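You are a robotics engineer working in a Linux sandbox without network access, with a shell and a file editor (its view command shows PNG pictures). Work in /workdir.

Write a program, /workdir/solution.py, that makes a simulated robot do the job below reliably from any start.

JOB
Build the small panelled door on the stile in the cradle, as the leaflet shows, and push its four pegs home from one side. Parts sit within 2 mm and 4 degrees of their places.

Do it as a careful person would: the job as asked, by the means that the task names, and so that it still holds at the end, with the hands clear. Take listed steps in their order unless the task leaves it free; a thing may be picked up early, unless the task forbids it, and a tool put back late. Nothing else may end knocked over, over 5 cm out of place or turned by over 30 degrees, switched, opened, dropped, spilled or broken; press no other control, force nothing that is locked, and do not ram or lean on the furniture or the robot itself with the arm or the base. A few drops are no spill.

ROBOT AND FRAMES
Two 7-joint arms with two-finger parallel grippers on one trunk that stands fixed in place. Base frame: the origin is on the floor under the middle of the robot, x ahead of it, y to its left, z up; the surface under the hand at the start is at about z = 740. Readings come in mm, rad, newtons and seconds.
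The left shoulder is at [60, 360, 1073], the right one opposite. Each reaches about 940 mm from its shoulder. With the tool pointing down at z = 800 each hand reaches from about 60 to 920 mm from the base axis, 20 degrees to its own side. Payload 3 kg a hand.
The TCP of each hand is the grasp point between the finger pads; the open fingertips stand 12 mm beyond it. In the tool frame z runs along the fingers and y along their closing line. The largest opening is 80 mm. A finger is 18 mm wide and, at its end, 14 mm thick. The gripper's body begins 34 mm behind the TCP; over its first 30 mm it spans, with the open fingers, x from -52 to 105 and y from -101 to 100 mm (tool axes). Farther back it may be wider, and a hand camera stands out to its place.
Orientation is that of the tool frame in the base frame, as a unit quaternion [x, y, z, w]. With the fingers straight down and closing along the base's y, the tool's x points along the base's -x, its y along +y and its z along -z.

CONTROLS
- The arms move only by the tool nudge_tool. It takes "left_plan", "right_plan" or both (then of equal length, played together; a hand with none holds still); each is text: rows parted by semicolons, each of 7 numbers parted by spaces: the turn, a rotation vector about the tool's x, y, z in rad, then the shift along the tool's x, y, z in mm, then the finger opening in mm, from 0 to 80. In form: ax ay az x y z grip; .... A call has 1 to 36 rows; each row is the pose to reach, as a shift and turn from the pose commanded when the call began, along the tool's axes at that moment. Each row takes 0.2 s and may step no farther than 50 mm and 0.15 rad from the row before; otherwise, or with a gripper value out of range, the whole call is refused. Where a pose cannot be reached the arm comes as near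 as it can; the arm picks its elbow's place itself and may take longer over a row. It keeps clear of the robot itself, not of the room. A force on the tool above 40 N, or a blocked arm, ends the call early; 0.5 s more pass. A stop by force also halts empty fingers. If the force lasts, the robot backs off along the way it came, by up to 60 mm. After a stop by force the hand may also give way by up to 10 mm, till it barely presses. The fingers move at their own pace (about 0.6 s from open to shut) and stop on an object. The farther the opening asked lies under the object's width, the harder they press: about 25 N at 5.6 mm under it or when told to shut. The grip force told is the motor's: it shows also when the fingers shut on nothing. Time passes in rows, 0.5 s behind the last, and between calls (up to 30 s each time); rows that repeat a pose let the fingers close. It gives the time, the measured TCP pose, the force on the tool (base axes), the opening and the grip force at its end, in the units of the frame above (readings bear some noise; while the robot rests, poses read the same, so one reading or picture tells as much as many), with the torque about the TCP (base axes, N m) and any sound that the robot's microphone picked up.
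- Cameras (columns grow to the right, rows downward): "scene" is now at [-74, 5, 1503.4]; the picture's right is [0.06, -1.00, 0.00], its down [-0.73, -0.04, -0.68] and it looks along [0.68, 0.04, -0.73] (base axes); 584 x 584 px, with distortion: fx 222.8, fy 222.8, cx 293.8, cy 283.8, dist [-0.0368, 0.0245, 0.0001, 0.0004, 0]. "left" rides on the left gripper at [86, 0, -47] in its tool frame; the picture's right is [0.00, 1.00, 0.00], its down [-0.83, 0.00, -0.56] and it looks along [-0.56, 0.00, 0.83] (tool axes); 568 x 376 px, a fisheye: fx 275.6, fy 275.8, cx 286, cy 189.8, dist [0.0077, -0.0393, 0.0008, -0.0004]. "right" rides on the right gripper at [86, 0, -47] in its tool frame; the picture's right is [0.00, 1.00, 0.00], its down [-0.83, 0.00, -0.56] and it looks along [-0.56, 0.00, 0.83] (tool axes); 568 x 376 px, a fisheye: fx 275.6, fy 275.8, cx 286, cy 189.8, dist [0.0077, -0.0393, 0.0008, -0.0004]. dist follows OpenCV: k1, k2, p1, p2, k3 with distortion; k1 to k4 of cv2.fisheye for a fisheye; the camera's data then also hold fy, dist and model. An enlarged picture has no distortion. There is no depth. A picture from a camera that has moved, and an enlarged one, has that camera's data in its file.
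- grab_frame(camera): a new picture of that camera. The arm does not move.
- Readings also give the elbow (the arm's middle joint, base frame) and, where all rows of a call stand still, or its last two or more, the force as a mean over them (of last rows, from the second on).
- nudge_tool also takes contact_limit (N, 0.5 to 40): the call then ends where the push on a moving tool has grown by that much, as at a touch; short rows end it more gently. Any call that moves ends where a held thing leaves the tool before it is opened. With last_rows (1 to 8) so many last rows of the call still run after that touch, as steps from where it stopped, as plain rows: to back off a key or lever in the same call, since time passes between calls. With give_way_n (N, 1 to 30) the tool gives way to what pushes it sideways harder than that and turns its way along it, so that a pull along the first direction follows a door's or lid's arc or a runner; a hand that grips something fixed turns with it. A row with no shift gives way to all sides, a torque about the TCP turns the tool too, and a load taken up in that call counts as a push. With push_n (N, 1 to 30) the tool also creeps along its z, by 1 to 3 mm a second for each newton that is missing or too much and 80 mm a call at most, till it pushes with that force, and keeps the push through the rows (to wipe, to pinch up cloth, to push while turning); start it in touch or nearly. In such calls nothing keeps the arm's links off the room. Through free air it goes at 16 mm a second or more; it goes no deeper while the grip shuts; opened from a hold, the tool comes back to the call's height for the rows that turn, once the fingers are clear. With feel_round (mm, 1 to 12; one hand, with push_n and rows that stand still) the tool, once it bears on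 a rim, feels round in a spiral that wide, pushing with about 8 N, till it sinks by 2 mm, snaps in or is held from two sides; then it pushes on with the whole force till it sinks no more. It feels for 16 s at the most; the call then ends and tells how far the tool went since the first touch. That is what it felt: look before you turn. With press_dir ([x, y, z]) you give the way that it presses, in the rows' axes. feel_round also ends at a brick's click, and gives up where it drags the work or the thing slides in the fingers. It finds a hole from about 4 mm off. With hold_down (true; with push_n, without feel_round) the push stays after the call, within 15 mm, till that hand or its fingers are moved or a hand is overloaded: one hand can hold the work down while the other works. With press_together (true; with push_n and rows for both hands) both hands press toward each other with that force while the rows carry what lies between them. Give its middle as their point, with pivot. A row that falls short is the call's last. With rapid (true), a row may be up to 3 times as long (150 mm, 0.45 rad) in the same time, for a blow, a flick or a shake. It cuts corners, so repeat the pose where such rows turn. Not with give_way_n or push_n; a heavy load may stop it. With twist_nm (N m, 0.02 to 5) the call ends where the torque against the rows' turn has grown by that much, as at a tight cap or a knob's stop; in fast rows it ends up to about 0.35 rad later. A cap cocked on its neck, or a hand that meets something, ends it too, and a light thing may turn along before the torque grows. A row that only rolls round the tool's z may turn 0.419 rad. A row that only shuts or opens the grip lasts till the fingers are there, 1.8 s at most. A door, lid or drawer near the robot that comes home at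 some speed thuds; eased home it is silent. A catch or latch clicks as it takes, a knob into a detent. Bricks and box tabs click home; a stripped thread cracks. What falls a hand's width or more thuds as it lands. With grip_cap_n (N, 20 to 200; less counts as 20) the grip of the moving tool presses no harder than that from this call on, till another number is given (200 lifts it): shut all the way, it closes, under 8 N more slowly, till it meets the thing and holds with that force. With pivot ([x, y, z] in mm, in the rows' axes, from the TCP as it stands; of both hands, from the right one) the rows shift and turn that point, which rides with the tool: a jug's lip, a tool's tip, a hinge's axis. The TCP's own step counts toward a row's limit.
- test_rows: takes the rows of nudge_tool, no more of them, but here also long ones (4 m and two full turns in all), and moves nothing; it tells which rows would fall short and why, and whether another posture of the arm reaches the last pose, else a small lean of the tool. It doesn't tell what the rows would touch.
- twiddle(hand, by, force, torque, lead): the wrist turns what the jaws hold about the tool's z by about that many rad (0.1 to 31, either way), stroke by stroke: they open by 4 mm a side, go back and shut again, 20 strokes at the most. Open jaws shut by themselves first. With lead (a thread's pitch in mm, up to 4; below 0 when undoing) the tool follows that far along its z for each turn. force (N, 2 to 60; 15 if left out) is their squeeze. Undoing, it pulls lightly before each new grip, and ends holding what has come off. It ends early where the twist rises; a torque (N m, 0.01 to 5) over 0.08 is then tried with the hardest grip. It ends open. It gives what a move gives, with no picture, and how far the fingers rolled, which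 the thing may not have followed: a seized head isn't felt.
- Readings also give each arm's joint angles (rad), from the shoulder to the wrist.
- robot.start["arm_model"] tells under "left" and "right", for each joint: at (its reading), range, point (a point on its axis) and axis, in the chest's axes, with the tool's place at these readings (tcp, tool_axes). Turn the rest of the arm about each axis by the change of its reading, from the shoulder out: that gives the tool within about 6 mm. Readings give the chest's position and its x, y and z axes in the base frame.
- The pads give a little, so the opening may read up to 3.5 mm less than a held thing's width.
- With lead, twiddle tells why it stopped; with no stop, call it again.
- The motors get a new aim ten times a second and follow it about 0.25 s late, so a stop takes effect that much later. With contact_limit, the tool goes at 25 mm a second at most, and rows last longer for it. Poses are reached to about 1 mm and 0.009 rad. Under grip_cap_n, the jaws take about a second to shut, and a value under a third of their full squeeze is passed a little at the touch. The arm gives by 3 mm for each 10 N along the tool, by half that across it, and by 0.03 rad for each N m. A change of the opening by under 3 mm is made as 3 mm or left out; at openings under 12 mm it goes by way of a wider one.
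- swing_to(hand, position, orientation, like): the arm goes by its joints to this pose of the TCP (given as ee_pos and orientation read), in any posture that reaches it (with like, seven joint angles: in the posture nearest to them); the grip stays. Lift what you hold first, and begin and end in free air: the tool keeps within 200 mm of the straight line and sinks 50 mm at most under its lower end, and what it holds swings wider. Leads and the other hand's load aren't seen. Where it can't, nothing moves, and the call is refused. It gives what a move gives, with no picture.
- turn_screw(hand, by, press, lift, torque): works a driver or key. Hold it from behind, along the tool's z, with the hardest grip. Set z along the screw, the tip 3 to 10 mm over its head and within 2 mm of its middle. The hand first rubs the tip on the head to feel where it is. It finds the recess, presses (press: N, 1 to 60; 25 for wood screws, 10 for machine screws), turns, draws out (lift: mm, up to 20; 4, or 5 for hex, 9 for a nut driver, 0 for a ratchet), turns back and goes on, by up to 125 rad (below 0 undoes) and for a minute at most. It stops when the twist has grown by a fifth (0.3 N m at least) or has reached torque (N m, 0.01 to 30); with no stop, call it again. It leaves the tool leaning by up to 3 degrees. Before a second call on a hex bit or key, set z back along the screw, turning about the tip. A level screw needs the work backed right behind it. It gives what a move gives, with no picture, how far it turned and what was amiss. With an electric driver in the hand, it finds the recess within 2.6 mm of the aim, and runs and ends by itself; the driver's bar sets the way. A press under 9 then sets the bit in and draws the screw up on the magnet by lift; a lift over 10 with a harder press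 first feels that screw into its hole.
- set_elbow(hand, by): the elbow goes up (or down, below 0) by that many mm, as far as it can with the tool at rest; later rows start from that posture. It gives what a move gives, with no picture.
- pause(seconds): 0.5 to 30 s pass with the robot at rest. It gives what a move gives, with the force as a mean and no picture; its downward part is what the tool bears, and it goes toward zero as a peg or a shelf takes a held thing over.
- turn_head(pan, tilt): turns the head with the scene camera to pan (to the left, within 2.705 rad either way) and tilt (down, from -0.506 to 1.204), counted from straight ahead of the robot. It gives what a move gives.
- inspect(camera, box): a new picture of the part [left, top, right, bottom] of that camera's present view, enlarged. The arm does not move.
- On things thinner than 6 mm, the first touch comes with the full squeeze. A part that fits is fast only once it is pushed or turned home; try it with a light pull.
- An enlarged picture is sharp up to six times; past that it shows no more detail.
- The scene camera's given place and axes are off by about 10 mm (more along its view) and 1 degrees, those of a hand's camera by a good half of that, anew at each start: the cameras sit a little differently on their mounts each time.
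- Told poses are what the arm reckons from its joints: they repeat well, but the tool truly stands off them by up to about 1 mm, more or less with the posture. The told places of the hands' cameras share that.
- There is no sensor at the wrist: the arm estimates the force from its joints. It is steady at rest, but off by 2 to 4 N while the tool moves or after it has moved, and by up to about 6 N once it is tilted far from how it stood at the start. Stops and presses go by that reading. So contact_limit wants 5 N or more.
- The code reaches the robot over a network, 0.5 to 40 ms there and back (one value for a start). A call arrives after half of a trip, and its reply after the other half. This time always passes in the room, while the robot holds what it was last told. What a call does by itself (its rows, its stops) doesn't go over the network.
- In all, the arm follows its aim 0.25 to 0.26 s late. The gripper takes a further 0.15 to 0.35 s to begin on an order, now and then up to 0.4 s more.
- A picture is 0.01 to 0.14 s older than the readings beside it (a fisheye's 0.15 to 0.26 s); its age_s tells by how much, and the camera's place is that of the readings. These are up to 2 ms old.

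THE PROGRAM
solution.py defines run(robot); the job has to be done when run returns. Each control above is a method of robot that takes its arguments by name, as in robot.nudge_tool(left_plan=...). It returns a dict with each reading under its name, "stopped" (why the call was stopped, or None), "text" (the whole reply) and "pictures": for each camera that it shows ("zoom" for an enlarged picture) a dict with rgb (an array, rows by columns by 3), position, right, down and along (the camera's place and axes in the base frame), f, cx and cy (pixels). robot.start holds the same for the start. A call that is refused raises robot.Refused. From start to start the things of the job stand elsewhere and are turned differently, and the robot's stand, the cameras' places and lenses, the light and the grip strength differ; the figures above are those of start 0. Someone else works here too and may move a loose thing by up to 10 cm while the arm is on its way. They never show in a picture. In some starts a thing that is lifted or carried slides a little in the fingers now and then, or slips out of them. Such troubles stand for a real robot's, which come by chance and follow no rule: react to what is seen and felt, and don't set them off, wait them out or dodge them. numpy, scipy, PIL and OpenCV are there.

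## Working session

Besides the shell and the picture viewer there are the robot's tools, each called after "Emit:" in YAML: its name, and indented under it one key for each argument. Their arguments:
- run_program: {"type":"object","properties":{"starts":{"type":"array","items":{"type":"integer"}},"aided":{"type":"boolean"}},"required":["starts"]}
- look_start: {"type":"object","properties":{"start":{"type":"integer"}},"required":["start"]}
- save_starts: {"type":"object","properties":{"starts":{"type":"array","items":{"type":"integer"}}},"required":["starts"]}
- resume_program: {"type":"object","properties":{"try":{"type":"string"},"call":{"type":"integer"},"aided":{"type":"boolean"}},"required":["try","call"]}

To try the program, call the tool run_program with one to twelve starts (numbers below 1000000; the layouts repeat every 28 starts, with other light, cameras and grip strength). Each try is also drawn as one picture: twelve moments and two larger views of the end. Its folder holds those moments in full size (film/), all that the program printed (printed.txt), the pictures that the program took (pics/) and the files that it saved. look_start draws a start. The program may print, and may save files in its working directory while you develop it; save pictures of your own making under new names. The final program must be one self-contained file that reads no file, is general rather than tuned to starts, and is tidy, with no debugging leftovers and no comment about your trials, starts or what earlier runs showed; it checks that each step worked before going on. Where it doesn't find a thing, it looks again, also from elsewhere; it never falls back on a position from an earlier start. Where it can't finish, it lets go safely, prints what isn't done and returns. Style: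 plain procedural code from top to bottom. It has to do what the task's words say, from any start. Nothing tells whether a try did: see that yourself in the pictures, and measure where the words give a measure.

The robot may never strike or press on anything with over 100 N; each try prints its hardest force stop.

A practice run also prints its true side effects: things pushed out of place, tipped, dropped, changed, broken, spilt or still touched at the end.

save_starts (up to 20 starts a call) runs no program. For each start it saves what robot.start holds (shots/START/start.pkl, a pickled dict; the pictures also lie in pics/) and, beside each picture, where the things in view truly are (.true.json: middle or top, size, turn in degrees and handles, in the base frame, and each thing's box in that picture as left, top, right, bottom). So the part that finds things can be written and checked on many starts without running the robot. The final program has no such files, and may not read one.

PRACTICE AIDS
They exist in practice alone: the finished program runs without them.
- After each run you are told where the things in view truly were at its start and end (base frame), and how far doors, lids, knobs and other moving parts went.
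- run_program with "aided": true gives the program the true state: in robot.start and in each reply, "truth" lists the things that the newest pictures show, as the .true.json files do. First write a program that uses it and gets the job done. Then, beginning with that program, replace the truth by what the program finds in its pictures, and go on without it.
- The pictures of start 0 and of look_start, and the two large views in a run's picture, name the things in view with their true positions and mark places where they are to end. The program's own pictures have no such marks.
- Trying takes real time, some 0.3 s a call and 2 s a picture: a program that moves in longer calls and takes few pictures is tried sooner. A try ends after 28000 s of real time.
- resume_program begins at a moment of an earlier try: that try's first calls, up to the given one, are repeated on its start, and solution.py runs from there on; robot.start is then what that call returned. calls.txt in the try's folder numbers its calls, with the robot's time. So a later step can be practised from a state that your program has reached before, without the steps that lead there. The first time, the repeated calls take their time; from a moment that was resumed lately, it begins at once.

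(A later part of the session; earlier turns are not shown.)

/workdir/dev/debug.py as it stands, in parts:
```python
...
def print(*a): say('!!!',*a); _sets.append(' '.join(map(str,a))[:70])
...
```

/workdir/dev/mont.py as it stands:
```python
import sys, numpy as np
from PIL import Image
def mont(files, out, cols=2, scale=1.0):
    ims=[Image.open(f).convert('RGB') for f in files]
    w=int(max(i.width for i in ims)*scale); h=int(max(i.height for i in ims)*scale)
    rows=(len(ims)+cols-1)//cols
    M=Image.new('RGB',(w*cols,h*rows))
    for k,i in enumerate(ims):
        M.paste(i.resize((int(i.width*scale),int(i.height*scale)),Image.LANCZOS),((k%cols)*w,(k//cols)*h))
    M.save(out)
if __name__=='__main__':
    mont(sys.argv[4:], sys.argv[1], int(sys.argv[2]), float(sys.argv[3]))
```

```bash
cd /workdir && cut -c1-230 runs/052_start69/log.txt | head -90
```

```text
[   0   0] --- step
[ 115  71] calibrated True [789.89  79.87 740.5    0.     0.05  -0.  ] [array([ 0.56, -0.81, 11.82, -0.41,  0.17, -0.37]), array([ 1.41,  7.04,  0.34, -0.16,  0.81, -0.38])] [0.84 0.81 0.78 0.8  0.76 0.74 0.72 0.81]
[ 285  71]  pick_out rail 1 0.75 [813.25 453.28 763.78]
[ 290  71]  pick_out rail 2 0.66 [775.48 293.5  782.98]
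[ 294  71]  pick_out rail 3 0.72 [856.08 370.01 763.6 ]
[ 294  71]  votes {'rail 1': ('end', [-157.0, 0.0, -100.0]), 'rail 2': ('end', [-66.0, 0.0, -120.0]), 'rail 3': ('mid', [0.0, -32.0, -81.0])}
[ 294  71] --- step
[ 294  71] put aside rail 2
[ 295  71] take rail 2 end rail left w 40.0 skew 0 tcp in part [  8.9    0.   -40.78] z [ 0.51 -0.08 -0.85] from None
[ 313  77]  refit v1 rail 2 score 0.78 n [295] moved [-0.2 -0.2  0.4 -0.   0.2  0.5] at [775.5 293.8 782.6] views [0.71] [0.9]
[ 320  81]  gap left 39.6
[ 327  85]  refit v2 rail 2 score 0.79 n [195] moved [ 0.2 -0.9 -0.4  0.3 -0.3 -0.1] at [774.6 293.8 842.2] views [0.59] [0.4] gap 39.6
[ 327  85]  votes {'rail 1': ('end', [-157.0, 0.0, -100.0]), 'rail 2': ('end', [-70.0, 0.0, -128.0]), 'rail 3': ('mid', [0.0, -32.0, -81.0])}
[ 343  93]  refit v3 rail 2 score 0.85 n [196] moved [ 0.2 -0.1  0.7 -0.1  0.2  0. ] at [524.5 349.6 807. ] views [0.17] [0.5] gap 39.6
[ 348  95]  push left asked 8.0 went 4.6 limit 8 False F [ 0.5 -0.6  0.1]
[ 353 100]  refit v4 rail 2 score 0.78 n [286] moved [-0.  -0.   0.   0.   0.   0.1] at [525.  349.8 752.3] views [0.55] [0.6]
[ 353 100] --- step
[ 353 100] take rail 3 middle rail left w 40.0 skew 0 tcp in part [-8.6  0.  -1.5] z [ 0.34  0.37 -0.87] from None
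[ 362 107]  refit v5 rail 3 score 0.89 n [277] moved [-0.  -0.1  0.  -0.  -0.1  0.1] at [855.9 370.  763.5] views [0.68] [0.6]
[ 368 111]  gap left 39.6
[ 377 115]  refit v6 rail 3 score 0.39 n [122] moved [ 9.3  0.2 14.6  0.9  6.2 -0.2] at [865.4 381.  813.6] views [0.59] [0.3] gap 39.6
[ 377 115]  votes {'rail 1': ('end', [-157.0, 0.0, -100.0]), 'rail 2': ('end', [-70.0, 0.0, -128.0]), 'rail 3': ('mid', [0.0, -32.0, -81.0])}
[ 387 119] insert rail 3 middle rail left short 0 z [ 0.81 -0.01 -0.59]
[ 404 130]  refit v7 rail 3 score 0.28 n [117, 386] moved [ 0.5  0.9  0.3  0.1 -0.   0.1] at [789.7  80.8 932.8] views [0.41 0.66] [0.9 0.3] gap 39.6
[ 404 130] !!! the rail 3 is not seen in the hand
[ 404 130] --- step
[ 407 131]  gap left 39.6
[ 413 134] insert rail 3 middle rail left short 0 z [ 0.81 -0.01 -0.59]
[ 428 145]  refit v8 rail 3 score 0.29 n [119, 386] moved [ 0.4  1.1  0.4  0.1 -0.   0.1] at [789.7  81.5 932.9] views [0.41 0.66] [1.1 0.6] gap 39.6
[ 428 145] !!! the rail 3 is not seen in the hand
[ 428 145] --- step
[ 431 146]  gap left 39.6
[ 436 149] insert rail 3 middle rail left short 0 z [ 0.81 -0.02 -0.59]
[ 451 160]  refit v9 rail 3 score 0.29 n [119, 386] moved [0.4 1.1 0.5 0.1 0.1 0.1] at [789.7  81.2 933. ] views [0.41 0.66] [1.1 0.8] gap 39.6
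[ 451 160] !!! the rail 3 is not seen in the hand
[ 451 160] --- step
[ 455 161]  gap left 39.6
[ 460 164] insert rail 3 middle rail left short 0 z [ 0.81 -0.01 -0.59]
[ 476 175]  refit v10 rail 3 score 0.29 n [117, 386] moved [0.3 1.2 0.5 0.1 0.  0. ] at [789.2  81.  932.9] views [0.41 0.66] [1.2 0.8] gap 39.6
[ 476 175] !!! the rail 3 is not seen in the hand
[ 476 175] set down left
[ 497 183]  push left asked 51.1 went 51.8 limit 10 True F [-0.8  0.1 -0.9]
[ 501 187] !!! not in place: middle rail, left end rail, right end rail, left panel, right panel, top stile, lower left peg, lower right peg, upper left peg, upper right peg
[ 501 187] end; robot time 246
```

```bash
cd /workdir && cat src/65_looking.py src/75_joining.py
```

```text
# ---------------------------------------------------------------- looking

def look(robot, hand, *subjects):
    """A wide picture from where the hand stands, or one round the first set of points, and one round each further set."""
    note(robot.pause(seconds=.5))
    shots = []
    for points in subjects:
        low, high = np.array([98, 0]), np.array([474, 376])
        if points is not None:
            Q = carry(inv(arms[hand]['pose'] @ CAMERA @ arms[hand]['lens']), points)
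            uv = np.clip((286, 190) + 276 * unit(Q[:, :2]) * np.arctan2(norm(Q[:, :2], axis=1), Q[:, 2])[:, None], low, high)
            half = np.clip(np.ptp(uv, axis=0).max() / 2 + 8, 48, 150)
            middle = np.clip((uv.min(0) + uv.max(0)) / 2, low + half, high - half)
            low, high = middle - half, middle + half
        shots.append(robot.inspect(camera=hand, box=[int(v) for v in (*low, *high)])['pictures']['zoom'])
    return make_view(hand, shots)


def corners_of(name):
    return carry(pose_of(name), shape_of(name)['corners'])


def patch(centre, radius):
    return centre + grid((-radius, radius), (-radius, radius), [0])


def survey(robot, hand, centre, radius, sides):
    """Views of a round area from several sides, each an azimuth and an elevation."""
    views = []
    rest(robot, OTHER[hand])
    for azimuth, elevation in sides:
        posture = viewpoint(hand, patch(centre, radius / 2), azimuth, elevation, 190 + radius)
        if posture is not None:
            travel(robot, hand, posture)
            views.append(look(robot, hand, patch(centre, radius), *(patch(p, radius * .4) for p in patch(centre, radius * .4))))
    return views


def find_jig(robot):
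    """Finds the jig with the parts that stand on it, and calibrates the cameras. Returns the left hand's views."""
    for hand in HANDS:
        rest(robot, hand)
    for pan in (0, 20, -20):
        views = []
        for hand in HANDS:
            if pan:
                glide(robot, hand, forward(hand, resting_posture(hand))[0] @ spin(Z, pan) @ spin(Y, 15))
            views.append(look(robot, hand, None))
        board = find_board(views)
        if board is not None:
            things['jig'] = dict(kind='jig', pose=board)
            things.update({name: dict(kind=kind, pose=board @ T) for name, (kind, T) in ON_THE_JIG.items()})
            views = survey(robot, 'right', carry(board, (-20, -230, 40)), 150, ((0, 35), (-55, 55), (70, 55), (0, 80)))
            left = survey(robot, 'left', carry(board, (-10, 330, 20)), 210, ((0, 68), (60, 55), (-45, 50), (-95, 60)))
            if calibrate(views + left):
                learn_board_colour(views + left)
                return left
    raise Setback('the jig was not found')


def weigh_rails(views, names):
    """Adds what the views tell of holes and grooves, then makes one rail the middle one and turns the grooves right."""
    rails = [name for name in things if 'rail' in name]
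    for name in names:
        things[name]['votes'] = things[name].get('votes', 0) + rail_evidence(views, name)
    middle = max(rails, key=lambda name: things[name]['votes'][0] - things[name]['votes'][1:].max())
    for name in rails:
        thing = things[name]
        if not thing.get('joint'):
            thing['kind'] = 'middle rail' if name == middle else 'end rail'
            if thing['kind'] == 'end rail' and thing['votes'][2] > thing['votes'][1]:
                set_pose(name, pose_of(name) @ spin(Z, 180))
                thing['votes'] = thing['votes'][[0, 2, 1]]


def find_parts(robot, kinds, centre, views=()):
    """Looks for loose parts, given as name -> kind: near the centre first, then over the whole bench."""
    areas = [centre] + list(carry(pose_of('jig'), grid((-60, -260), (330, 0, -330), [20])))
    for needed, area in itertools.product(FOUND, sorted(areas, key=lambda p: norm(p - centre))):
        if not views:
            views = survey(robot, 'left' if area[1] > 0 else 'right', area, 210, ((0, 68), (60, 55), (-60, 55), (0, 45)))
            settle(views)
        guesses = {}
        for name, kind in kinds.items():
            if name not in things:
                guesses[kind] = guesses.get(kind) or guess_poses(views, SHAPES[kind], area, 330)
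                if pick_out(views, name, kind, guesses[kind], needed) > needed and 'rail' in name:
                    things[name]['votes'] = rail_evidence(views, name)
        if all(name in things for name in kinds):
            adjust(views, [[name] for name in kinds])
            return weigh_rails(views, [])
        views = ()
    raise Setback('not found: ' + ', '.join(name for name in kinds if name not in things))


def view_suits(view):
    votes = np.concatenate([support([view], name) for name in standing()])
    return votes.sum() / (len(votes) + 150)


def settle(views):
    """Places each view by the things it shows, follows the jig, which stands loose, and measures how the door's parts lean."""
    door = ['stile'] + list(fitted().values())
    set_pose('stile', pose_of('jig') @ ON_THE_JIG['stile'][1])
    for joint in [joint for joint in JOINTS if joint in fitted()]:
        set_pose(fitted()[joint], frame(p=-way_into(joint) * things[fitted()[joint]]['proud']) @ seat_of(joint))
    for view in views:
        found = []
        for mm in (0, 2.5, 7):
            if max(found, default=[0])[0] < (.62 if mm < 5 else .42):
                view['slack'] = np.zeros(6)
                if mm:
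                    place_view(view, mm, .25)
                adjust([view], width=1.2, slack=(1.2 + mm / 2, .22))
                found.append((view_suits(view) - max(mm / 80, norm(view['slack'][:3]) / 40 - .03), list(view['slack'])))
        view['slack'] = np.array(max(found)[1])
    riders = [name for name in standing() if over_board(pose_of(name)[:3, 3])]
    pushed = np.mean([norm(view['slack'][:3]) for view in views]) > 1.6 and max(map(view_suits, views)) > .52
    adjust(views, [riders], spread=((5, 5, .1), (.005, .005, .7)) if pushed else ((.6, .6, .1), (.005, .005, .06)))
    adjust(views, [[name] for name in door], width=.7, spread=(.3, .3))
    for view in views:
        mount = CAMERA @ arms[view['hand']]['lens']
        arms[view['hand']]['error'] = mount @ twist(view['slack']) @ inv(mount)


def slides(name):
    """Poses to which a held part may have slid between the pads, or a riding one turned, as changes in its own frame."""
    if things[name].get('rides'):
        hinge = inv(pose_of(name)) @ hinge_of(things[name]['rides'])
        steps = grid([0], [0], np.arange(-8, 9, 2), np.arange(-60, 61), (-3, 0, 3))
        return hinge @ frame(p=steps[:, :3]) @ spin(X, steps[:, 3]) @ spin(Z, steps[:, 4]) @ inv(hinge)
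    pads = inv(things[name]['grip']) @ shift(z=3)
    reach = min(1, shape_of(name)['radius'] / 60)
    steps = grid(np.arange(-15, 16, 1.5) * reach, [0], np.arange(-9, 22, 1.5) * reach, np.arange(-30, 31, 1.5))
    return pads @ frame(turn(Y, np.radians(steps[:, 3])), steps[:, :3]) @ inv(pads)


def skids(name, stroke):
    """Poses to which a part that lies may have been pushed by a stroke, as changes in its own frame."""
    steps, T = grid(np.linspace(0, 1, int(norm(stroke) / 2)), np.arange(-20, 21, 2), np.arange(-24, 25, 2)), pose_of(name)
    middles = T[:3, 3] + steps[:, :1] * stroke + steps[:, 1:2] * unit(np.cross(Z, stroke))
    return inv(T) @ frame(turn(Z, np.radians(steps[:, 2])) @ T[:3, :3], middles)


def refit(views, name, changes=None, mm=2, degrees=2):
    """Measures a part anew where it is thought to be, or after the likeliest of the changes; tells how well it then suits."""
    settle(views)
    shape, starts, found = shape_of(name), [pose_of(name)], []
    if changes is not None:
        others = pose_of(name) @ changes
        others = others[np.argsort(-likeness(views, shape, others, 100))[:200]]
        for T in others[np.argsort(-likeness(views, shape, others, 600))[:40]]:
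            if len(starts) < 4 and min(largest_gap(name, T, start) for start in starts) > 3:
                starts.append(T)
    for T in starts:
        set_pose(name, T)
        search(views, [name], mm, degrees)
        for width in (1, .6):
            adjust(views, [[name]], [], width, (mm * .7, degrees * .7), slack=None)
        found.append((suits(views, name) - (.05 if found else 0), pose_of(name)))
    score, T = max(found, key=lambda f: f[0])
    set_pose(name, T if score > SEEN else starts[0])
    return score


def largest_gap(name, A, B):
    """How far the farthest corner of a part moves from one pose to the other."""
    return norm(carry(A, shape_of(name)['corners']) - carry(B, shape_of(name)['corners']), axis=1).max()


def as_told(hand, T):
    """The pose that the arm must be told for its tool to stand at T."""
    return T @ inv(arms[hand]['error'])


# ---------------------------------------------------------------- making the joints

def post_watcher(robot, name, goal):
    """Takes the free hand to where its camera sees the joint from another side; returns the hands that see it."""
    hand, kind = things[name]['hand'], things[name]['kind']
    poses = [frame(p=-goal['way'] * (goal['depth'] + 5) * k) @ goal['pose'] for k in (1, .5, 0)]
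    tools = [T @ inv(things[name]['grip']) for T in poses]
    points = carry(poses[0], grid((4, 12, 20), (-3, 3), (-3, 3))) if kind == 'peg' else carry(poses[1], shape_of(name)['skin'][::4])
    azimuth = {'panel': 20, 'stile': 20, 'peg': 70}.get(kind, 55) * SIDE[hand]
    closing = tools[0][:3, 1] if kind == 'peg' else None     # a peg's tilt between the pads shows only along this line
    for distance in (270, 340, 420):
        posture = viewpoint(OTHER[hand], points, azimuth, 28, distance, tools + [tools[-1] @ shift(z=-45)], closing)
        if posture is not None:
            set_jaws(robot, OTHER[hand], 80)
            travel(robot, OTHER[hand], posture)
            return hand, OTHER[hand]
    return hand,


def look_at_joint(robot, name, way, eyes):
    """Views of a part, with close ones of the end that goes in."""
    part = corners_of(name)
    end = part[part @ way > (part @ way).max() - 8]
    spots = [end.mean(0) + grid(*[(-30, 30)] * 3)]
    if things[name]['kind'] == 'stile':
        spots = [spots[0] + pose_of(name)[:3, 1] * y for y in (-120, 120)]
    return [look(robot, hand, None, part, *spots) for hand in eyes]


def line_up(robot, name, goal, eyes):
    """Brings the part to just before its joint, by sight."""
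    hand = things[name]['hand']
    for attempt in range(6):
        views = look_at_joint(robot, name, goal['way'], eyes)
        check_hold(name)
        if refit(views, name, slides(name)) < SEEN:
            raise Setback('the %s is not seen in the hand' % name)
        target = goal_for(goal['joint'], goal['short'] + goal['depth'] + 5)['pose']
        if 'rail' in name and not attempt:
            weigh_rails(views, [name])
            if things[name]['kind'] != JOINTS[goal['joint']][0] or apart(pose_of(name), target)[1] > 90:
                raise Setback('the grooves of the %s do not suit this joint' % name)
        if things[name]['kind'] == 'peg':
            set_pose(name, pose_of(name) @ spin(X, -np.degrees(untwist(inv(target) @ pose_of(name))[3])))
        if np.isinf(held_costs(name, [goal_for(goal['joint'], goal['short'])], -1)[0]):
            raise Setback('the %s has slid in the jaws' % name)
        error = largest_gap(name, pose_of(name), target)
        if glide(robot, hand, target @ inv(pose_of(name)) @ arms[hand]['aim'], 6, contact_limit=15) and error < 1.2 + .2 * attempt:
            return
    raise Setback('the %s would not line up' % name)


def measure_joint(robot, name, joint, eyes, missing):
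    """Looks whether a part that was let go stands in the joint, and how far it stands proud."""
    thing, way, depth = things[name], way_into(joint), JOINTS[joint][4]
    thing.update(joint=joint, lost=False, inspected=thing['kind'] == 'panel', proud=max(0, missing))
    thing['pose'] = frame(p=-way * thing['proud']) @ seat_of(joint)
    inward = way @ thing['pose'][:3, :3]
    changes = frame(p=inward * (thing['proud'] - np.arange(0, depth, .7))[:, None])
    views = look_at_joint(robot, name, way, eyes)
    if refit(views, name, changes, .4 + abs(inward), 2 if thing['kind'] == 'peg' else .5) < SEEN:
        thing.update(joint=None, lost=True)
        raise Setback('the %s does not stand in its joint' % name)
    proud, aside, degrees = misfit(name, joint)
    thing.update(proud=max(0, proud), seated=max(proud, aside) < 2 and degrees < (6 if thing['kind'] == 'peg' else 4))


def insert(robot, name, goal):
    """Pushes the held part into its joint and lets go."""
    hand, joint, way = things[name]['hand'], goal['joint'], goal['way']
    eyes, level = post_watcher(robot, name, goal), things[name]['kind'] == 'peg'
    for aside in (0, 1.2, -1.2):
        line_up(robot, name, goal, eyes)
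        if aside:
            glide(robot, hand, frame(p=aside * unit(np.cross(way, arms[hand]['aim'][:3, 1]))) @ arms[hand]['aim'])
        for force in (8, 22):
            missing = misfit(name, joint)[0] - goal['short']
            if force == 8 or (missing > 1 and entered(goal, missing)):
                push(robot, hand, way, missing + (1.5 if level else force / 2.5) * (not goal['short']), force)
                check_hold(name)
            if arms[hand]['hindered']:
                rest(robot, OTHER[hand])
                eyes = [hand]
        missing = misfit(name, joint)[0] - goal['short']
        if entered(goal, missing) and (missing < 4 or missing < goal['depth'] / 2 < 20):
            release(robot, hand)
            return measure_joint(robot, name, joint, eyes, missing + goal['short'] * level)
        glide(robot, hand, frame(p=-way * (goal['depth'] + 8 - missing)) @ arms[hand]['aim'], 3)
    raise Setback('the %s would not go in' % name)


def press_home(robot, name):
    """Presses with shut fingertips on a part that stands proud of its seat."""
    joint, kind = things[name]['joint'], things[name]['kind']
    way, missing, T = way_into(joint), things[name]['proud'], pose_of(name)
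    spot = T[:3, 3] + way * ((corners_of(name) - T[:3, 3]) @ way).min()
    if kind == 'stile':
        spot += T[:3, 1] * np.clip(-8000 * T[:3, 1] @ way, -100, 100)
    side = unit(np.cross(way, (.3, .9, .1)))
    plan = plan_touch(name, frame(np.c_[np.cross(side, way), side, way], spot), range(0, 360, 15), way * missing)
    if not plan:
        raise Setback('the %s cannot be pressed home' % name)
    hand, touch = plan['hand'], put_fingertips(robot, name, plan)
    push(robot, hand, way, missing + (9 if kind == 'peg' else 22), 28)
    glide(robot, hand, frame(p=-way * 45) @ touch, 8)
    measure_joint(robot, name, joint, [hand], 0)


def face_door(robot, hand, points):
    """Takes a hand to where its camera sees these points of the door from the front and from its own side."""
    rest(robot, OTHER[hand])
    for distance in (230, 300, 380):
        posture = viewpoint(hand, points, -50 * SIDE[hand], 22, distance)
        if posture is not None:
            set_jaws(robot, hand, 80)
            return travel(robot, hand, posture)
    raise Setback('the %s hand has no view of the door' % hand)


def inspect_door(robot):
    """Measures the frame and the pegs once more, each from its own side. A closed frame holds the panels in place."""
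    for hand in HANDS:
        joints = [joint for joint in fitted() if OTHER[hand] not in joint and not things[fitted()[joint]].get('inspected')]
        if joints:
            face_door(robot, hand, np.array([seat_of(joint)[:3, 3] for joint in joints]))
        for joint in joints:
            name = fitted()[joint]
            measure_joint(robot, name, joint, [hand], things[name]['proud'])
            things[name]['inspected'] = True
```

```bash
cd /workdir && ls runs/052_start69/ | head -40; python3 dev/mont.py /tmp/m.jpg 1 0.7 runs/052_start69/v006*.jpg runs/052_start69/v007*.jpg; python3 -c "
from PIL import Image; print(Image.open('/tmp/m.jpg').size)"
```

```text
calls.txt
film
film.png
finds.pkl
log.txt
pics
printed.txt
refits.pkl
solution.py
state_0.pkl
state_100.pkl
state_130.pkl
state_145.pkl
state_160.pkl
state_71.pkl
v001_rail_2.jpg
v002_rail_2.jpg
v003_rail_2.jpg
v004_rail_2.jpg
v005_rail_3.jpg
v006_rail_3.jpg
v007_rail_3.jpg
v008_rail_3.jpg
v009_rail_3.jpg
v010_rail_3.jpg
(1590, 794)
```

View /tmp/m.jpg

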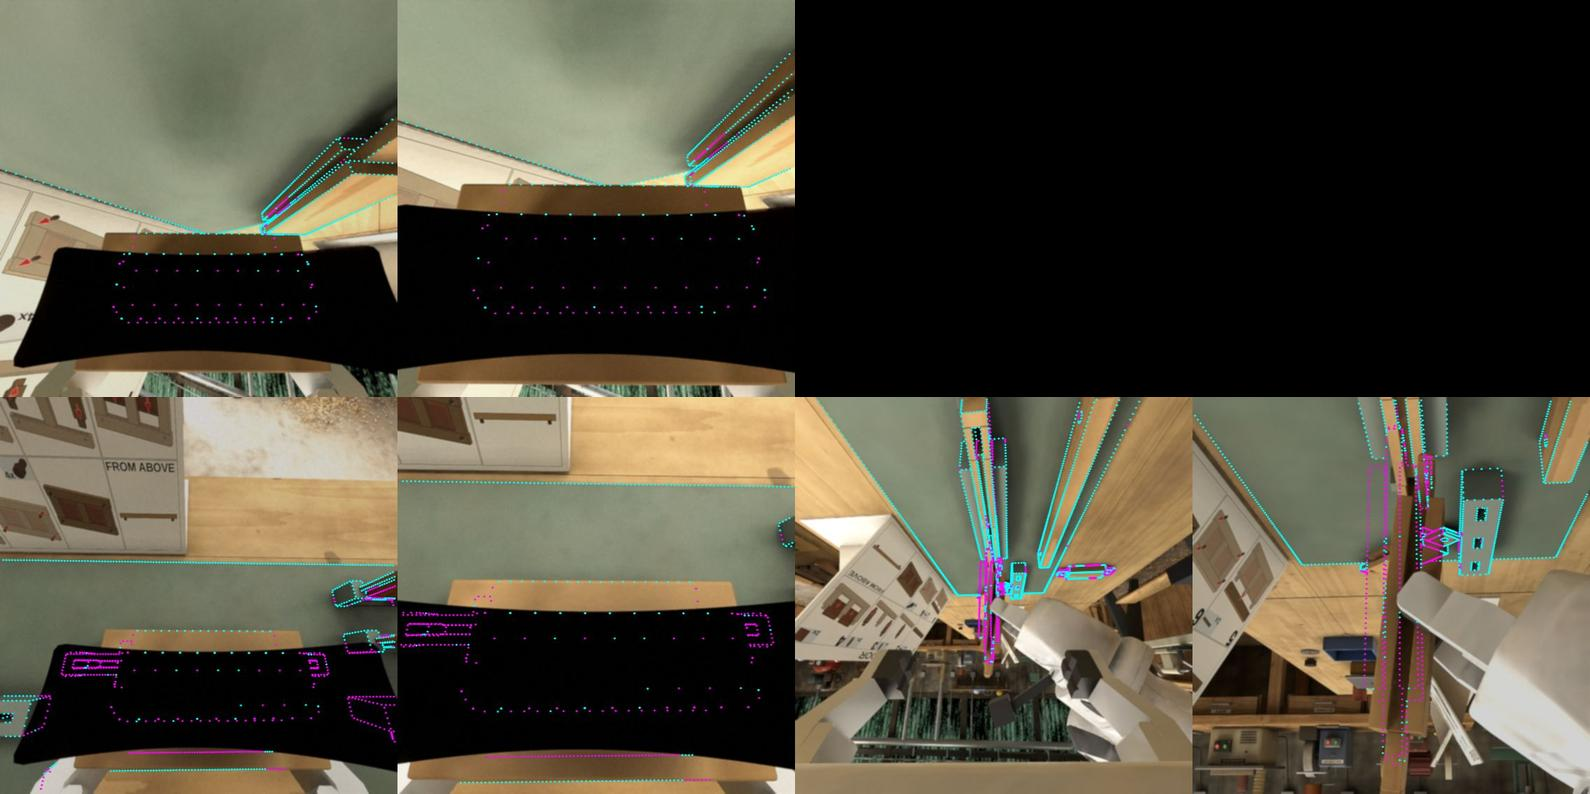

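```bash
cd /workdir && grep -n "far panel" runs/052_start71/log.txt | head -3; awk '/take far panel/{p=1} p' runs/052_start71/log.txt | cut -c1-220 | head -40; echo; cut -c1-220 runs/052_start77/log.txt | sed -n '18,70p'
```

```text
58:[ 662 295] take far panel panel right w 14.0 skew 12 tcp in part [ 0.   -8.78 36.9 ] z [ 0.    0.26 -0.97] from None
59:[ 668 302]  refit v21 far panel score 0.74 n [402] moved [-0.2 -0.3  0.5  0.1 -0.1 -0. ] at [ 895.2 -210.   811.9] views [0.69] [0.4]
62:[ 683 312] !!! the far panel slipped out of the jaws
[ 662 295] take far panel panel right w 14.0 skew 12 tcp in part [ 0.   -8.78 36.9 ] z [ 0.    0.26 -0.97] from None
[ 668 302]  refit v21 far panel score 0.74 n [402] moved [-0.2 -0.3  0.5  0.1 -0.1 -0. ] at [ 895.2 -210.   811.9] views [0.69] [0.4]
[ 675 306]  gap right 16.0
[ 679 308]    TEXT nudge_tool stopped in row 5 (right hand): the held thing left the tool; the commanded pose is now the measured one
[ 683 312] !!! the far panel slipped out of the jaws
[ 683 312] --- step
[ 740 341]  pick_out far panel 0.55 
[ 814 371]  pick_out far panel 0.45 
[ 882 402]  pick_out far panel 0.49 
[ 949 433]  pick_out far panel 0.39 
[1021 466]  pick_out far panel 0.35 
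[1092 496]  pick_out far panel 0.38 
[1157 526]  pick_out far panel 0.38 
[1236 558]  pick_out far panel 0.56 [ 895.64 -209.6   811.97]
[1236 558]  votes {}
[1237 558] --- step
[1237 558] take far panel panel right w 14.0 skew 12 tcp in part [  0.    -8.78 -31.9 ] z [ 0.    0.26 -0.97] from None
[1254 564]  refit v22 far panel score 0.73 n [402] moved [ 0.2 -0.1  0.1 -0.3  0.1 -0. ] at [ 895.4 -209.7  811.9] views [0.69] [0.6]
[1262 568]  gap right 16.9
[1266 570]    TEXT nudge_tool stopped in row 4 (right hand): the held thing left the tool; the commanded pose is now the measured one
[1269 574] !!! the far panel slipped out of the jaws
[1269 574] --- step
[1334 603]  pick_out far panel 0.55 
[1414 633]  pick_out far panel 0.46 
[1481 664]  pick_out far panel 0.42 
[1540 695]  pick_out far panel 0.42 
[1604 728]  pick_out far panel 0.37 
[1665 758]  pick_out far panel 0.41 
[1726 788]  pick_out far panel 0.40 
[1786 820]  pick_out far panel 0.56 [ 895.9  -209.85  811.88]
[1786 820]  votes {}
[1786 820] --- step
[1787 820] take far panel panel right w 14.0 skew 12 tcp in part [  0.     8.78 -36.9 ] z [ 0.    0.26 -0.97] from None
[1801 826]  refit v23 far panel score 0.74 n [404] moved [-0.2  0.1 -0.1  0.2  0.  -0. ] at [ 895.6 -209.9  812. ] views [0.7] [0.7]
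[1807 830]  gap right 16.1
[1816 836]  refit v24 far panel score 0.89 n [166] moved [ 0.3 -0.9  2.8  0.   0.8  0.2] at [ 906.8 -209.6  876. ] views [0.61] [0.6] gap 13.5
[1820 837]    TEXT swing_to heard: thud
[1820 837]    TEXT swing_to stopped (right hand): the held thing left the tool; the commanded pose is now the measured one
[1820 837] !!! the right arm stopped on its way: stopped (right hand): the held thing left the tool; the commanded pose is now the measured one
[1820 837] --- step

[ 358  97] take rail 3 middle rail left w 40.0 skew 0 tcp in part [-5.  0. -0.] z [ 0. -0. -1.] from None
[ 365 103]  refit v5 rail 3 score 0.84 n [278] moved [ 0.1 -0.1 -0.2  0.1 -0.2 -0.3] at [819.3 281.8 763.2] views [0.7] [1.1]
[ 371 107]  gap left 39.7
[ 378 111]  refit v6 rail 3 score 0.80 n [243] moved [ 0.2  0.1 -0.6  0.  -0.2 -0.1] at [819.6 282.7 823.2] views [0.67] [1.2] gap 39.7
[ 378 111]  votes {'rail 1': ('end', [-145.0, 0.0, -160.0]), 'rail 2': ('end', [-117.0, 0.0, -111.0]), 'rail 3': ('mid', [0.0, -89.0, -46.0])}
[ 384 115]    TEXT swing_to heard: thud
[ 384 115]    TEXT swing_to stopped (left hand): the held thing left the tool; the commanded pose is now the measured one
[ 384 115] !!! the left arm stopped on its way: stopped (left hand): the held thing left the tool; the commanded pose is now the measured one
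[ 384 115] --- step
[ 385 116]  gap left 0.0
[ 385 116] !!! the rail 3 slipped out of the jaws
[ 385 116] --- step
[ 455 148]  pick_out rail 3 0.78 [932.57 148.17 763.15]
[ 455 148]  votes {'rail 1': ('end', [-145.0, 0.0, -160.0]), 'rail 2': ('end', [-117.0, 0.0, -111.0]), 'rail 3': ('mid', [0.0, -113.0, -44.0])}
[ 455 148] --- step
[ 455 148] take rail 3 middle rail left w 26.0 skew 0 tcp in part [ -5.6   0.  -69.5] z [ 0.3  -0.4  -0.87] from None
[ 472 154]  refit v7 rail 3 score 0.84 n [252] moved [ 0.1 -0.1  0.4 -0.1 -0.  -0. ] at [932.8 147.8 763. ] views [0.63] [0.9]
[ 477 157] !!! the hand met something on its way to the rail 3
[ 477 157] --- step
[ 477 157] take rail 3 middle rail left w 26.0 skew 0 tcp in part [ -5.6   0.  -69.5] z [ 0.3  -0.4  -0.87] from None
[ 485 163]  refit v8 rail 3 score 0.86 n [229] moved [-0.1 -0.  -0.4 -0.   0.4  0.6] at [932.5 148.1 763.1] views [0.54] [0.9]
[ 489 166] !!! the hand met something on its way to the rail 3
[ 489 166] --- step
[ 489 166] take rail 3 middle rail left w 26.0 skew 0 tcp in part [ -5.6   0.  -69.5] z [ 0.3  -0.39 -0.87] from None
[ 496 172]  refit v9 rail 3 score 0.84 n [259] moved [-0.1 -0.2  0.4  0.  -0.3 -0.7] at [932.6 147.6 763.1] views [0.63] [0.7]
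[ 501 175] !!! the hand met something on its way to the rail 3
[ 501 175] --- step
[ 501 175] take rail 3 middle rail left w 26.0 skew 0 tcp in part [ -5.6   0.  -69.5] z [ 0.3  -0.4  -0.87] from None
[ 508 182]  refit v10 rail 3 score 0.87 n [232] moved [ 0.1 -0.  -0.3 -0.1  0.2  0.2] at [932.3 147.9 763.1] views [0.5] [1.]
[ 511 184]    TEXT nudge_tool stopped in row 12 (left hand): the arm was blocked (hand on something outside); the commanded pose is now the measured one
[ 513 185] !!! the hand met something on its way to the rail 3
[ 517 189] !!! not in place: middle rail, left end rail, right end rail, left panel, right panel, top stile, lower left peg, lower right peg, upper left peg, upper right peg
[ 517 189] end; robot time 224
```

```bash
cd /workdir && sed -n '108,118p;154,158p' runs/052_start77/calls.txt | cut -c1-420; echo; sed -n '830,839p' runs/052_start71/calls.txt | cut -c1-420; cat src/40_motion.py
```

```text
108 130.4 s nudge_tool
109 131.5 s pause
110 131.5 s inspect
111 131.5 s inspect
112 133.9 s swing_to
113 135.2 s swing_to
114 136.4 s swing_to
115 137.8 s swing_to
116 139.0 s nudge_tool
117 140.6 s swing_to
118 142.2 s swing_to
154 194.4 s inspect
155 195.7 s nudge_tool
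156 198.6 s nudge_tool
157 199.9 s nudge_tool
158 201.1 s nudge_tool

830 1153.2 s nudge_tool
831 1153.9 s nudge_tool
832 1155.9 s nudge_tool
833 1157.2 s nudge_tool
834 1158.2 s pause
835 1158.2 s inspect
836 1158.2 s inspect
837 1162.1 s swing_to
838 1163.2 s nudge_tool
839 1165.9 s swing_to
# ---------------------------------------------------------------- moving

def glide(robot, hand, target, step=30, **limits):
    """Moves the tool in a straight line; tells whether it went all the way."""
    arm = arms[hand]
    way = untwist(inv(arm['aim']) @ target)
    count = int(min(36, max(1, np.ceil(norm(way[:3]) / step), np.ceil(norm(way[3:]) / .1))))
    rows = ';'.join(' '.join('%.5f' % v for v in (*way[3:] * k, *way[:3] * k, arm['opening']))
                    for k in np.arange(1, count + 1) / count)
    reply = note(robot.nudge_tool(**{hand + '_plan': rows}, **limits))
    stopped, arm['hindered'] = reply['stopped'], 'meet the other arm' in reply['text']
    if stopped and "row's line" in stopped:
        gone = (inv(arm['aim']) @ arm['pose'])[:3, 3] @ unit(way[:3]) / max(norm(way[:3]), .1)
        arm['aim'] = arm['aim'] @ twist(way * gone)
    elif stopped or apart(arm['pose'], target)[0] > 4 + norm(arm['force']):
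        arm['aim'] = arm['pose']
    else:
        arm['aim'] = target
    return arm['aim'] is target


def push(robot, hand, way, distance, force):
    """Moves slowly along the way until the force is met; tells whether it went the whole distance."""
    legs = int(np.ceil(distance / 50))
    return all(glide(robot, hand, frame(p=way * distance / legs) @ arms[hand]['aim'], 1.5, contact_limit=force)
               for _ in range(legs))


def set_jaws(robot, hand, opening):
    """Opens or shuts the jaws and waits till they stand still."""
    arm = arms[hand]
    arm['opening'] = min(opening, 80)
    for _ in range(4):
        before = arm['gap']
        note(robot.nudge_tool(**{hand + '_plan': ';'.join(['0 0 0 0 0 0 %.1f' % arm['opening']] * 3)}))
        if min(abs(arm['gap'] - before), abs(arm['gap'] - arm['opening'])) < 1:
            break


def route(hand, goal, loads=()):
    """Postures through which the joints can go straight to the goal without touching anything, or None.

    The named loads are kept on the near side of the door, within the reach of the hands."""
    start, limits = arms[hand]['joints'], arms[hand]['range']
    boxes = obstacles(held_by(hand) + held_by(OTHER[hand]))
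    other = arm_balls(OTHER[hand], load=True)

    def room(q):
        spheres = arm_balls(hand, q, load=True)
        beyond = [(inv(pose_of('jig')) @ forward(hand, q)[0] @ things[name]['grip'])[:, 0, 3] for name in loads]
        gap = np.minimum(box_gap(spheres, boxes), ball_gap(spheres[:, ::2], other[::2]) - 10)
        return np.column_stack([gap] + [np.minimum(-x, x + 400) / 2 for x in beyond])

    ends = np.array([start, goal])
    at_ends = room(ends)

    def free(a, b):
        q = np.linspace(a, b, int(abs(b - a).max() / .05) + 3)
        needed = np.minimum(30, at_ends - 2 + 60 * abs(q[:, None] - ends).max(2, keepdims=True)).min(1)
        return all((room(q[k::4]) > needed[k::4]).all() for k in (2, 0, 1, 3) if len(q) > k)

    if free(start, goal):
        return [goal]
    vias = []
    for q in (start, goal):
        for back, up in ((60, 0), (0, 60), (0, 140), (120, 60), (180, 150)):
            vias += nearest_posture(hand, shift(-back / 2, 0, up) @ forward(hand, q)[0] @ shift(z=-back / 2), q)
    mixed = start + (goal - start) * dice.uniform(0, 1, (240, 1)) + dice.normal(0, 1, (240, 7)) * dice.uniform(.1, .6, (240, 1))
    mixed = np.clip(mixed, limits[:, 0] + .25, limits[:, 1] - .25)
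    mixed = mixed[(mixed[:, 3] > .9) & (mixed[:, 3] < 2.6) & (forward(hand, mixed)[0][:, 0, 3] > 330)]
    nodes = np.array([start, goal] + vias + list(mixed[room(mixed).min(1) > 40][:60]))
    length = norm(nodes[:, None] - nodes, axis=2) + .3
    length[0, 1], tested = np.inf, set()
    for _ in range(150):
        cost, before = length[0].copy(), np.zeros(len(nodes), int)
        for _ in range(4):
            through = cost[:, None] + length
            before = np.where(through.min(0) < cost, through.argmin(0), before)
            cost = np.minimum(cost, through.min(0))
        if not np.isfinite(cost[1]):
            break
        path = [1]
        while path[0]:
            path.insert(0, before[path[0]])
        legs = [leg for leg in zip(path, path[1:]) if leg not in tested]
        for i, j in legs:
            if not free(nodes[i], nodes[j]):
                length[i, j] = length[j, i] = np.inf
                break
            tested.add((i, j))
        else:
            return list(nodes[path[1:]])


def swing(robot, hand, q, halvings=2):
    """One swing to the given joint angles; where that is refused, two of half the length."""
    arm, T = arms[hand], forward(hand, q)[0]
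    try:
        reply = note(robot.swing_to(hand=hand, position=T[:3, 3].tolist(), like=q.tolist(),
                                    orientation=Rotation.from_matrix(T[:3, :3]).as_quat().tolist()))
    except robot.Refused as refusal:
        if not halvings:
            raise Setback('the %s arm would not swing: %s' % (hand, refusal))
        swing(robot, hand, (arm['joints'] + q) / 2, halvings - 1)
        return swing(robot, hand, q, halvings - 1)
    if reply['stopped'] or apart(arm['pose'], T)[0] > 5:
        arm['aim'] = arm['pose']
        raise Setback('the %s arm stopped on its way: %s' % (hand, reply['stopped']))
    arm['aim'] = T


def travel(robot, hand, goal):
    """Takes the arm through free air to the given joint angles, in short swings."""
    arm, stride = arms[hand], .55 if held_by(hand) else .8
    arm['error'] = np.eye(4)
    vias = route(hand, goal, [name for name in held_by(hand) if 'rail' in name]) or route(hand, goal)
    if not vias:
        raise Setback('no free way for the %s arm' % hand)
    for via in vias:
        count = int(np.ceil(max(abs((via - arm['joints']) * [1, 1, 1, 1, 1, 1, .4]).max() / stride, .01)))
        for q in np.linspace(arm['joints'], via, count + 1)[1:]:
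            swing(robot, hand, q)


def resting_posture(hand):
    """The arm on its own side, above and before the jig."""
    if 'rest' not in arms[hand]:
        options = postures(hand, shift(470, 380 * SIDE[hand], 1090) @ DOWN)
        arms[hand]['rest'] = options[strain(hand, options).argmin()]
    return arms[hand]['rest']


def rest(robot, hand):
    if abs(arms[hand]['joints'] - resting_posture(hand)).max() > .15:
        travel(robot, hand, resting_posture(hand))
```

View /workdir/runs/052_start77/film.png

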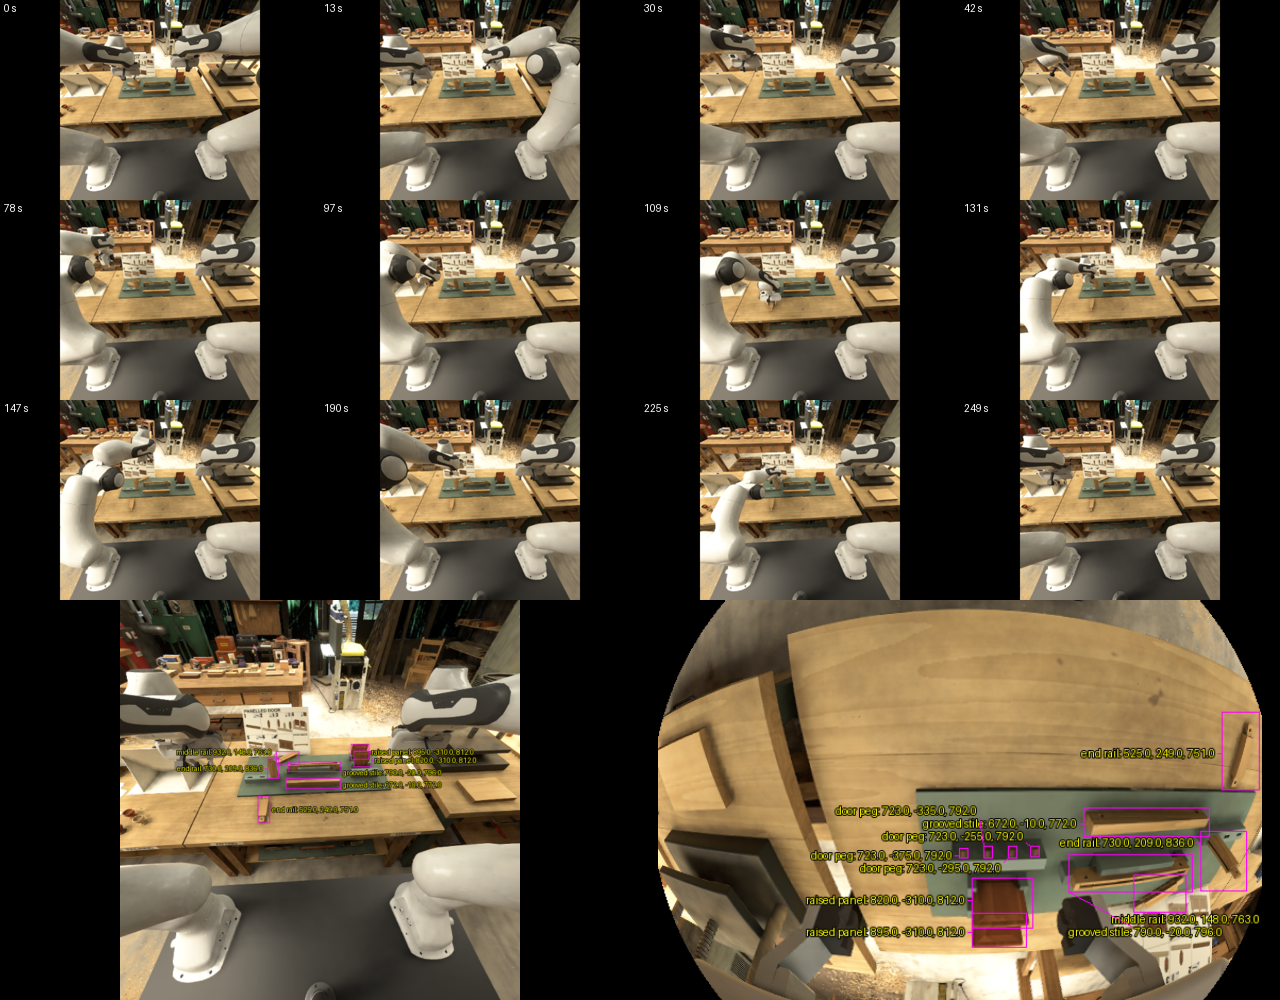

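```bash
cd /workdir && cat dev/off.py | head -40; sed -n '30,175p' src/30_arm.py
```

```text
import sys,glob,pickle,time
sys.path.insert(0,'/workdir/dev')
from sheet import sheet
for _f in sorted(glob.glob('/workdir/src/*.py')): exec(compile(open(_f).read(),_f,'exec'))
exec(open('/workdir/dev/draw.py').read())
np.set_printoptions(precision=2,suppress=True,linewidth=170)
def load(s):
    truth,J,log=pickle.load(open('/workdir/data/%d.pkl'%s,'rb'))
    things.clear(); views=[]
    for l in log:
        arms.clear(); arms.update({h:dict(a,error=np.eye(4)) for h,a in l['arms'].items()})
        views.append(make_view(l['hand'],l['pics']))
    return truth,J,views
import json
from PIL import Image
def shots_of(run):
    return sorted(glob.glob('/workdir/runs/%s/pics/*zoom.png'%run),key=lambda f:int(f.split('/')[-1].split('_')[0]))
def read_shot(f):
    d=json.load(open(f[:-3]+'json')); d['rgb']=np.array(Image.open(f).convert('RGB')); return d
def snap(run,k,key='refits'):
    r=pickle.load(open('/workdir/runs/%s/%s.pkl'%(run,key),'rb'))[k]; arms.update(r['arms']); things.clear(); things.update(r['things']); F=shots_of(run)
    return r,[dict(v,pictures=make_view(v['hand'],[read_shot(F[i]) for i in v['shots']])['pictures']) for v in r['views']]
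def show(ims,cols,scale=1,out='/tmp/m.jpg'):
    ims=[cv2.resize(i,None,fx=scale,fy=scale,interpolation=cv2.INTER_AREA) for i in ims]; ims+=[0*ims[0]]*(-len(ims)%cols)
    Image.fromarray(np.concatenate([np.concatenate(ims[k:k+cols],1) for k in range(0,len(ims),cols)])).save(out,quality=88)
    chest = frame(np.array(start['chest axes']).T, start['chest position'])
    for hand in HANDS:
        model = start['arm_model'][hand]
        tool = frame(Rotation.from_matrix(np.array(model['tool_axes']).T).as_matrix(), model['tcp'])
        arms[hand] = dict(at=np.array(model['at']), range=np.array(model['range']), tool=chest @ tool,
                          points=carry(chest, model['point']), axes=unit(rotate(chest[:3, :3], model['axis'])),
                          opening=80, lens=np.eye(4), error=np.eye(4))
    note(start)
    for arm in arms.values():
        arm['aim'] = arm['pose']


def note(reply):
    for hand, arm in arms.items():
        arm['pose'] = frame(Rotation.from_quat(reply[hand + '_orientation']).as_matrix(), reply[hand + '_ee_pos'])
        arm['joints'] = np.array(reply[hand + '_joint angles'])
        arm['gap'] = reply[hand + '_finger_gap']
        arm['force'] = np.array(reply[hand + '_contact_force'])
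    return reply


def forward(hand, joints):
    """Tool poses for rows of joint angles, and balls that cover the links."""
    arm = arms[hand]
    T, points, axes = np.eye(4), [], []
    for i, (point, axis) in enumerate(zip(arm['points'], arm['axes'])):
        R = turn(axis, joints[..., i] - arm['at'][i])
        T = T @ frame(R, point - R @ point)
        points.append(T[..., :3, :3] @ point + T[..., :3, 3])
        axes.append(T[..., :3, :3] @ axis)
    shoulder, elbow, wrist, plate = points[0], points[3], points[4], -SIDE[hand] * axes[5]
    root = elbow + (wrist - elbow) * .3
    root = wrist + axes[4] * ((root - wrist) * axes[4]).sum(-1, keepdims=True)
    links = [((shoulder + points[2]) / 2, 75), (elbow, 85), (root, 65), ((root + wrist) / 2, 55), (wrist, 66),
             (wrist + 75 * plate, 52), ((root + wrist) / 2 + 60 * plate, 48)]
    return T @ arm['tool'], np.stack([np.concatenate([c, 0 * c[..., :1] + r], -1) for c, r in links], -2)


def angle_about(axis, a, b):
    return np.arctan2(np.cross(a, b) @ axis, (a * b).sum(-1) - (a @ axis) * (b @ axis))


def meet(axis_a, a, axis_b, b, branch):
    """The turns about two square axes that bring the vectors a and b together."""
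    u, v = a @ axis_a, b @ axis_b
    w = branch * np.sqrt((b * b).sum(-1) - u * u - v * v)
    c = u[:, None] * axis_a + v[:, None] * axis_b + w[:, None] * np.cross(axis_a, axis_b)
    return angle_about(axis_a, a, c), angle_about(axis_b, b, c)


@np.errstate(invalid='ignore')
def postures(hand, T):
    """The joint angles that reach T, solved in closed form for each setting of the last joint."""
    arm = arms[hand]
    axes, points, limits = arm['axes'], arm['points'], arm['range']
    t7 = np.linspace(*limits[6], 140) - arm['at'][6]
    G, R7 = T @ inv(arm['tool']), turn(axes[6], -t7)
    reach = points[0] - carry(G, R7 @ (points[4] - points[6]) + points[6])
    u, v = points[4] - points[3], points[0] - points[3]
    bend = angle_about(axes[3], u, v)
    t4 = bend - np.sign(bend) * np.arccos((u @ u + v @ v - (reach ** 2).sum(1)) / (2 * norm(u) * norm(v)))
    near = np.isfinite(t4)
    t7, t4, reach, R6 = t7[near], t4[near], reach[near], G[:3, :3] @ R7[near]
    R4, found = turn(axes[3], t4), []
    for branch in (-1, 1) if near.any() else ():
        t5, t6 = meet(axes[4], flip(R4) @ v - u, axes[5], rotate(flip(R6), reach), branch)
        R3 = R6 @ flip(R4 @ turn(axes[4], -t5) @ turn(axes[5], t6))
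        for over in (-1, 1):
            t1, t2 = meet(axes[0], R3 @ axes[2], axes[1], axes[2] + 0 * reach, over)
            t3 = angle_about(axes[2], axes[1], flip(turn(axes[0], -t1) @ turn(axes[1], t2)) @ R3 @ axes[1])
            found.append(np.c_[-t1, t2, t3, t4, -t5, t6, t7] + arm['at'])
    middle = limits.mean(1)
    q = (np.concatenate(found + [np.zeros((0, 7))]) - middle + np.pi) % (2 * np.pi) - np.pi + middle
    return q[((q > limits[:, 0] + .12) & (q < limits[:, 1] - .12)).all(1) & (q[:, 3] > .66) & (abs(q[:, 0]) < 1.9)]


def nearest_posture(hand, T, like=None):
    """The joint angles for T that are most like the given or the present ones, in a list that is empty out of reach."""
    options = postures(hand, T)
    return list(options[np.argsort(norm(options - (arms[hand]['joints'] if like is None else like), axis=1))[:1]])


def strain(hand, q):
    """Grows near the joints' limits, with a stretched arm and with the elbow swung aside."""
    limits = arms[hand]['range']
    tight = np.maximum(0, .45 - np.minimum(q - limits[:, 0], limits[:, 1] - q))
    return 12 * (tight ** 2).sum(-1) + 8 * np.maximum(0, 1 - q[..., 3]) ** 2 + .12 * (q[..., 0] ** 2 + q[..., 2] ** 2)


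def obstacles(skip=()):
    """The boxes of everything but the named things: inverse poses and half sizes."""
    names = [name for name in things if name not in skip]
    if not names:
        return shift(z=-660)[None], np.array([[2000, 2000, 100.]])
    return (np.concatenate([inv(pose_of(name) @ frame(p=shape_of(name)['boxes'][:, 0])) for name in names]),
            np.concatenate([shape_of(name)['boxes'][:, 1] for name in names]))


def box_gap(spheres, boxes):
    """The least gap between each set of balls and the boxes; below 0 they overlap."""
    to_box, half = (np.float32(a) for a in boxes)
    sets = np.float32(spheres).reshape((-1,) + spheres.shape[-2:])
    gaps = []
    for s in np.array_split(sets, 1 + sets.size * len(half) // 400000):
        out = [abs(s[..., :3] @ to_box[:, k, :3].T + to_box[:, k, 3]) - half[:, k] for k in range(3)]
        gap = np.sqrt(sum(np.maximum(d, 0) ** 2 for d in out)) + np.minimum(np.maximum(np.maximum(*out[:2]), out[2]), 0)
        gaps.append((gap.min(2) - s[..., 3]).min(1))
    return np.concatenate(gaps).reshape(spheres.shape[:-2])


def ball_gap(a, b):
    square = (a[..., :3] ** 2).sum(-1)[..., None] + (b[:, :3] ** 2).sum(1) - 2 * a[..., :3] @ b[:, :3].T
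    return (np.sqrt(np.maximum(square, 0)) - a[..., 3:] - b[:, 3]).min((-1, -2))


def arm_balls(hand, q=None, load=False):
    """Balls that cover an arm and its hand, and with load also what it carries."""
    arm = arms[hand]
    T, links = forward(hand, arm['joints'] if q is None else q)
    spheres = hand_balls(arm['gap'])
    for name in held_by(hand) if load else ():
        skin = carry(things[name]['grip'], shape_of(name)['skin'][::2])
        spheres = np.r_[spheres, np.c_[skin, np.zeros(len(skin))]]
    return np.concatenate([links, put_balls(arm['pose'] if q is None else T, spheres)], -2)


def best_posture(hand, poses, boxes, clear_of=None):
    """The easiest posture at the first pose from which the arm can follow the others: cost and angles."""
    first = postures(hand, poses[0])
    cost, last = strain(hand, first), first
    for T in poses[1:]:
        options = postures(hand, T) if len(first) else []
        if not len(options):
            return np.inf, None
        step = abs(last[:, None] - options).max(2)
        last = options[step.argmin(1)]
        cost = np.maximum(cost, strain(hand, last)) + np.where(step.min(1) > .55, np.inf, 0)
    if not len(first):
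        return np.inf, None
    links = np.concatenate([forward(hand, first)[1], forward(hand, last)[1]], 1)
    cost = cost + np.where(box_gap(links, boxes) < 10, np.inf, 0)
    if clear_of is not None:
        cost = cost + np.where(ball_gap(links, clear_of) < 25, np.inf, 0)
    return cost.min(), first[cost.argmin()]
```

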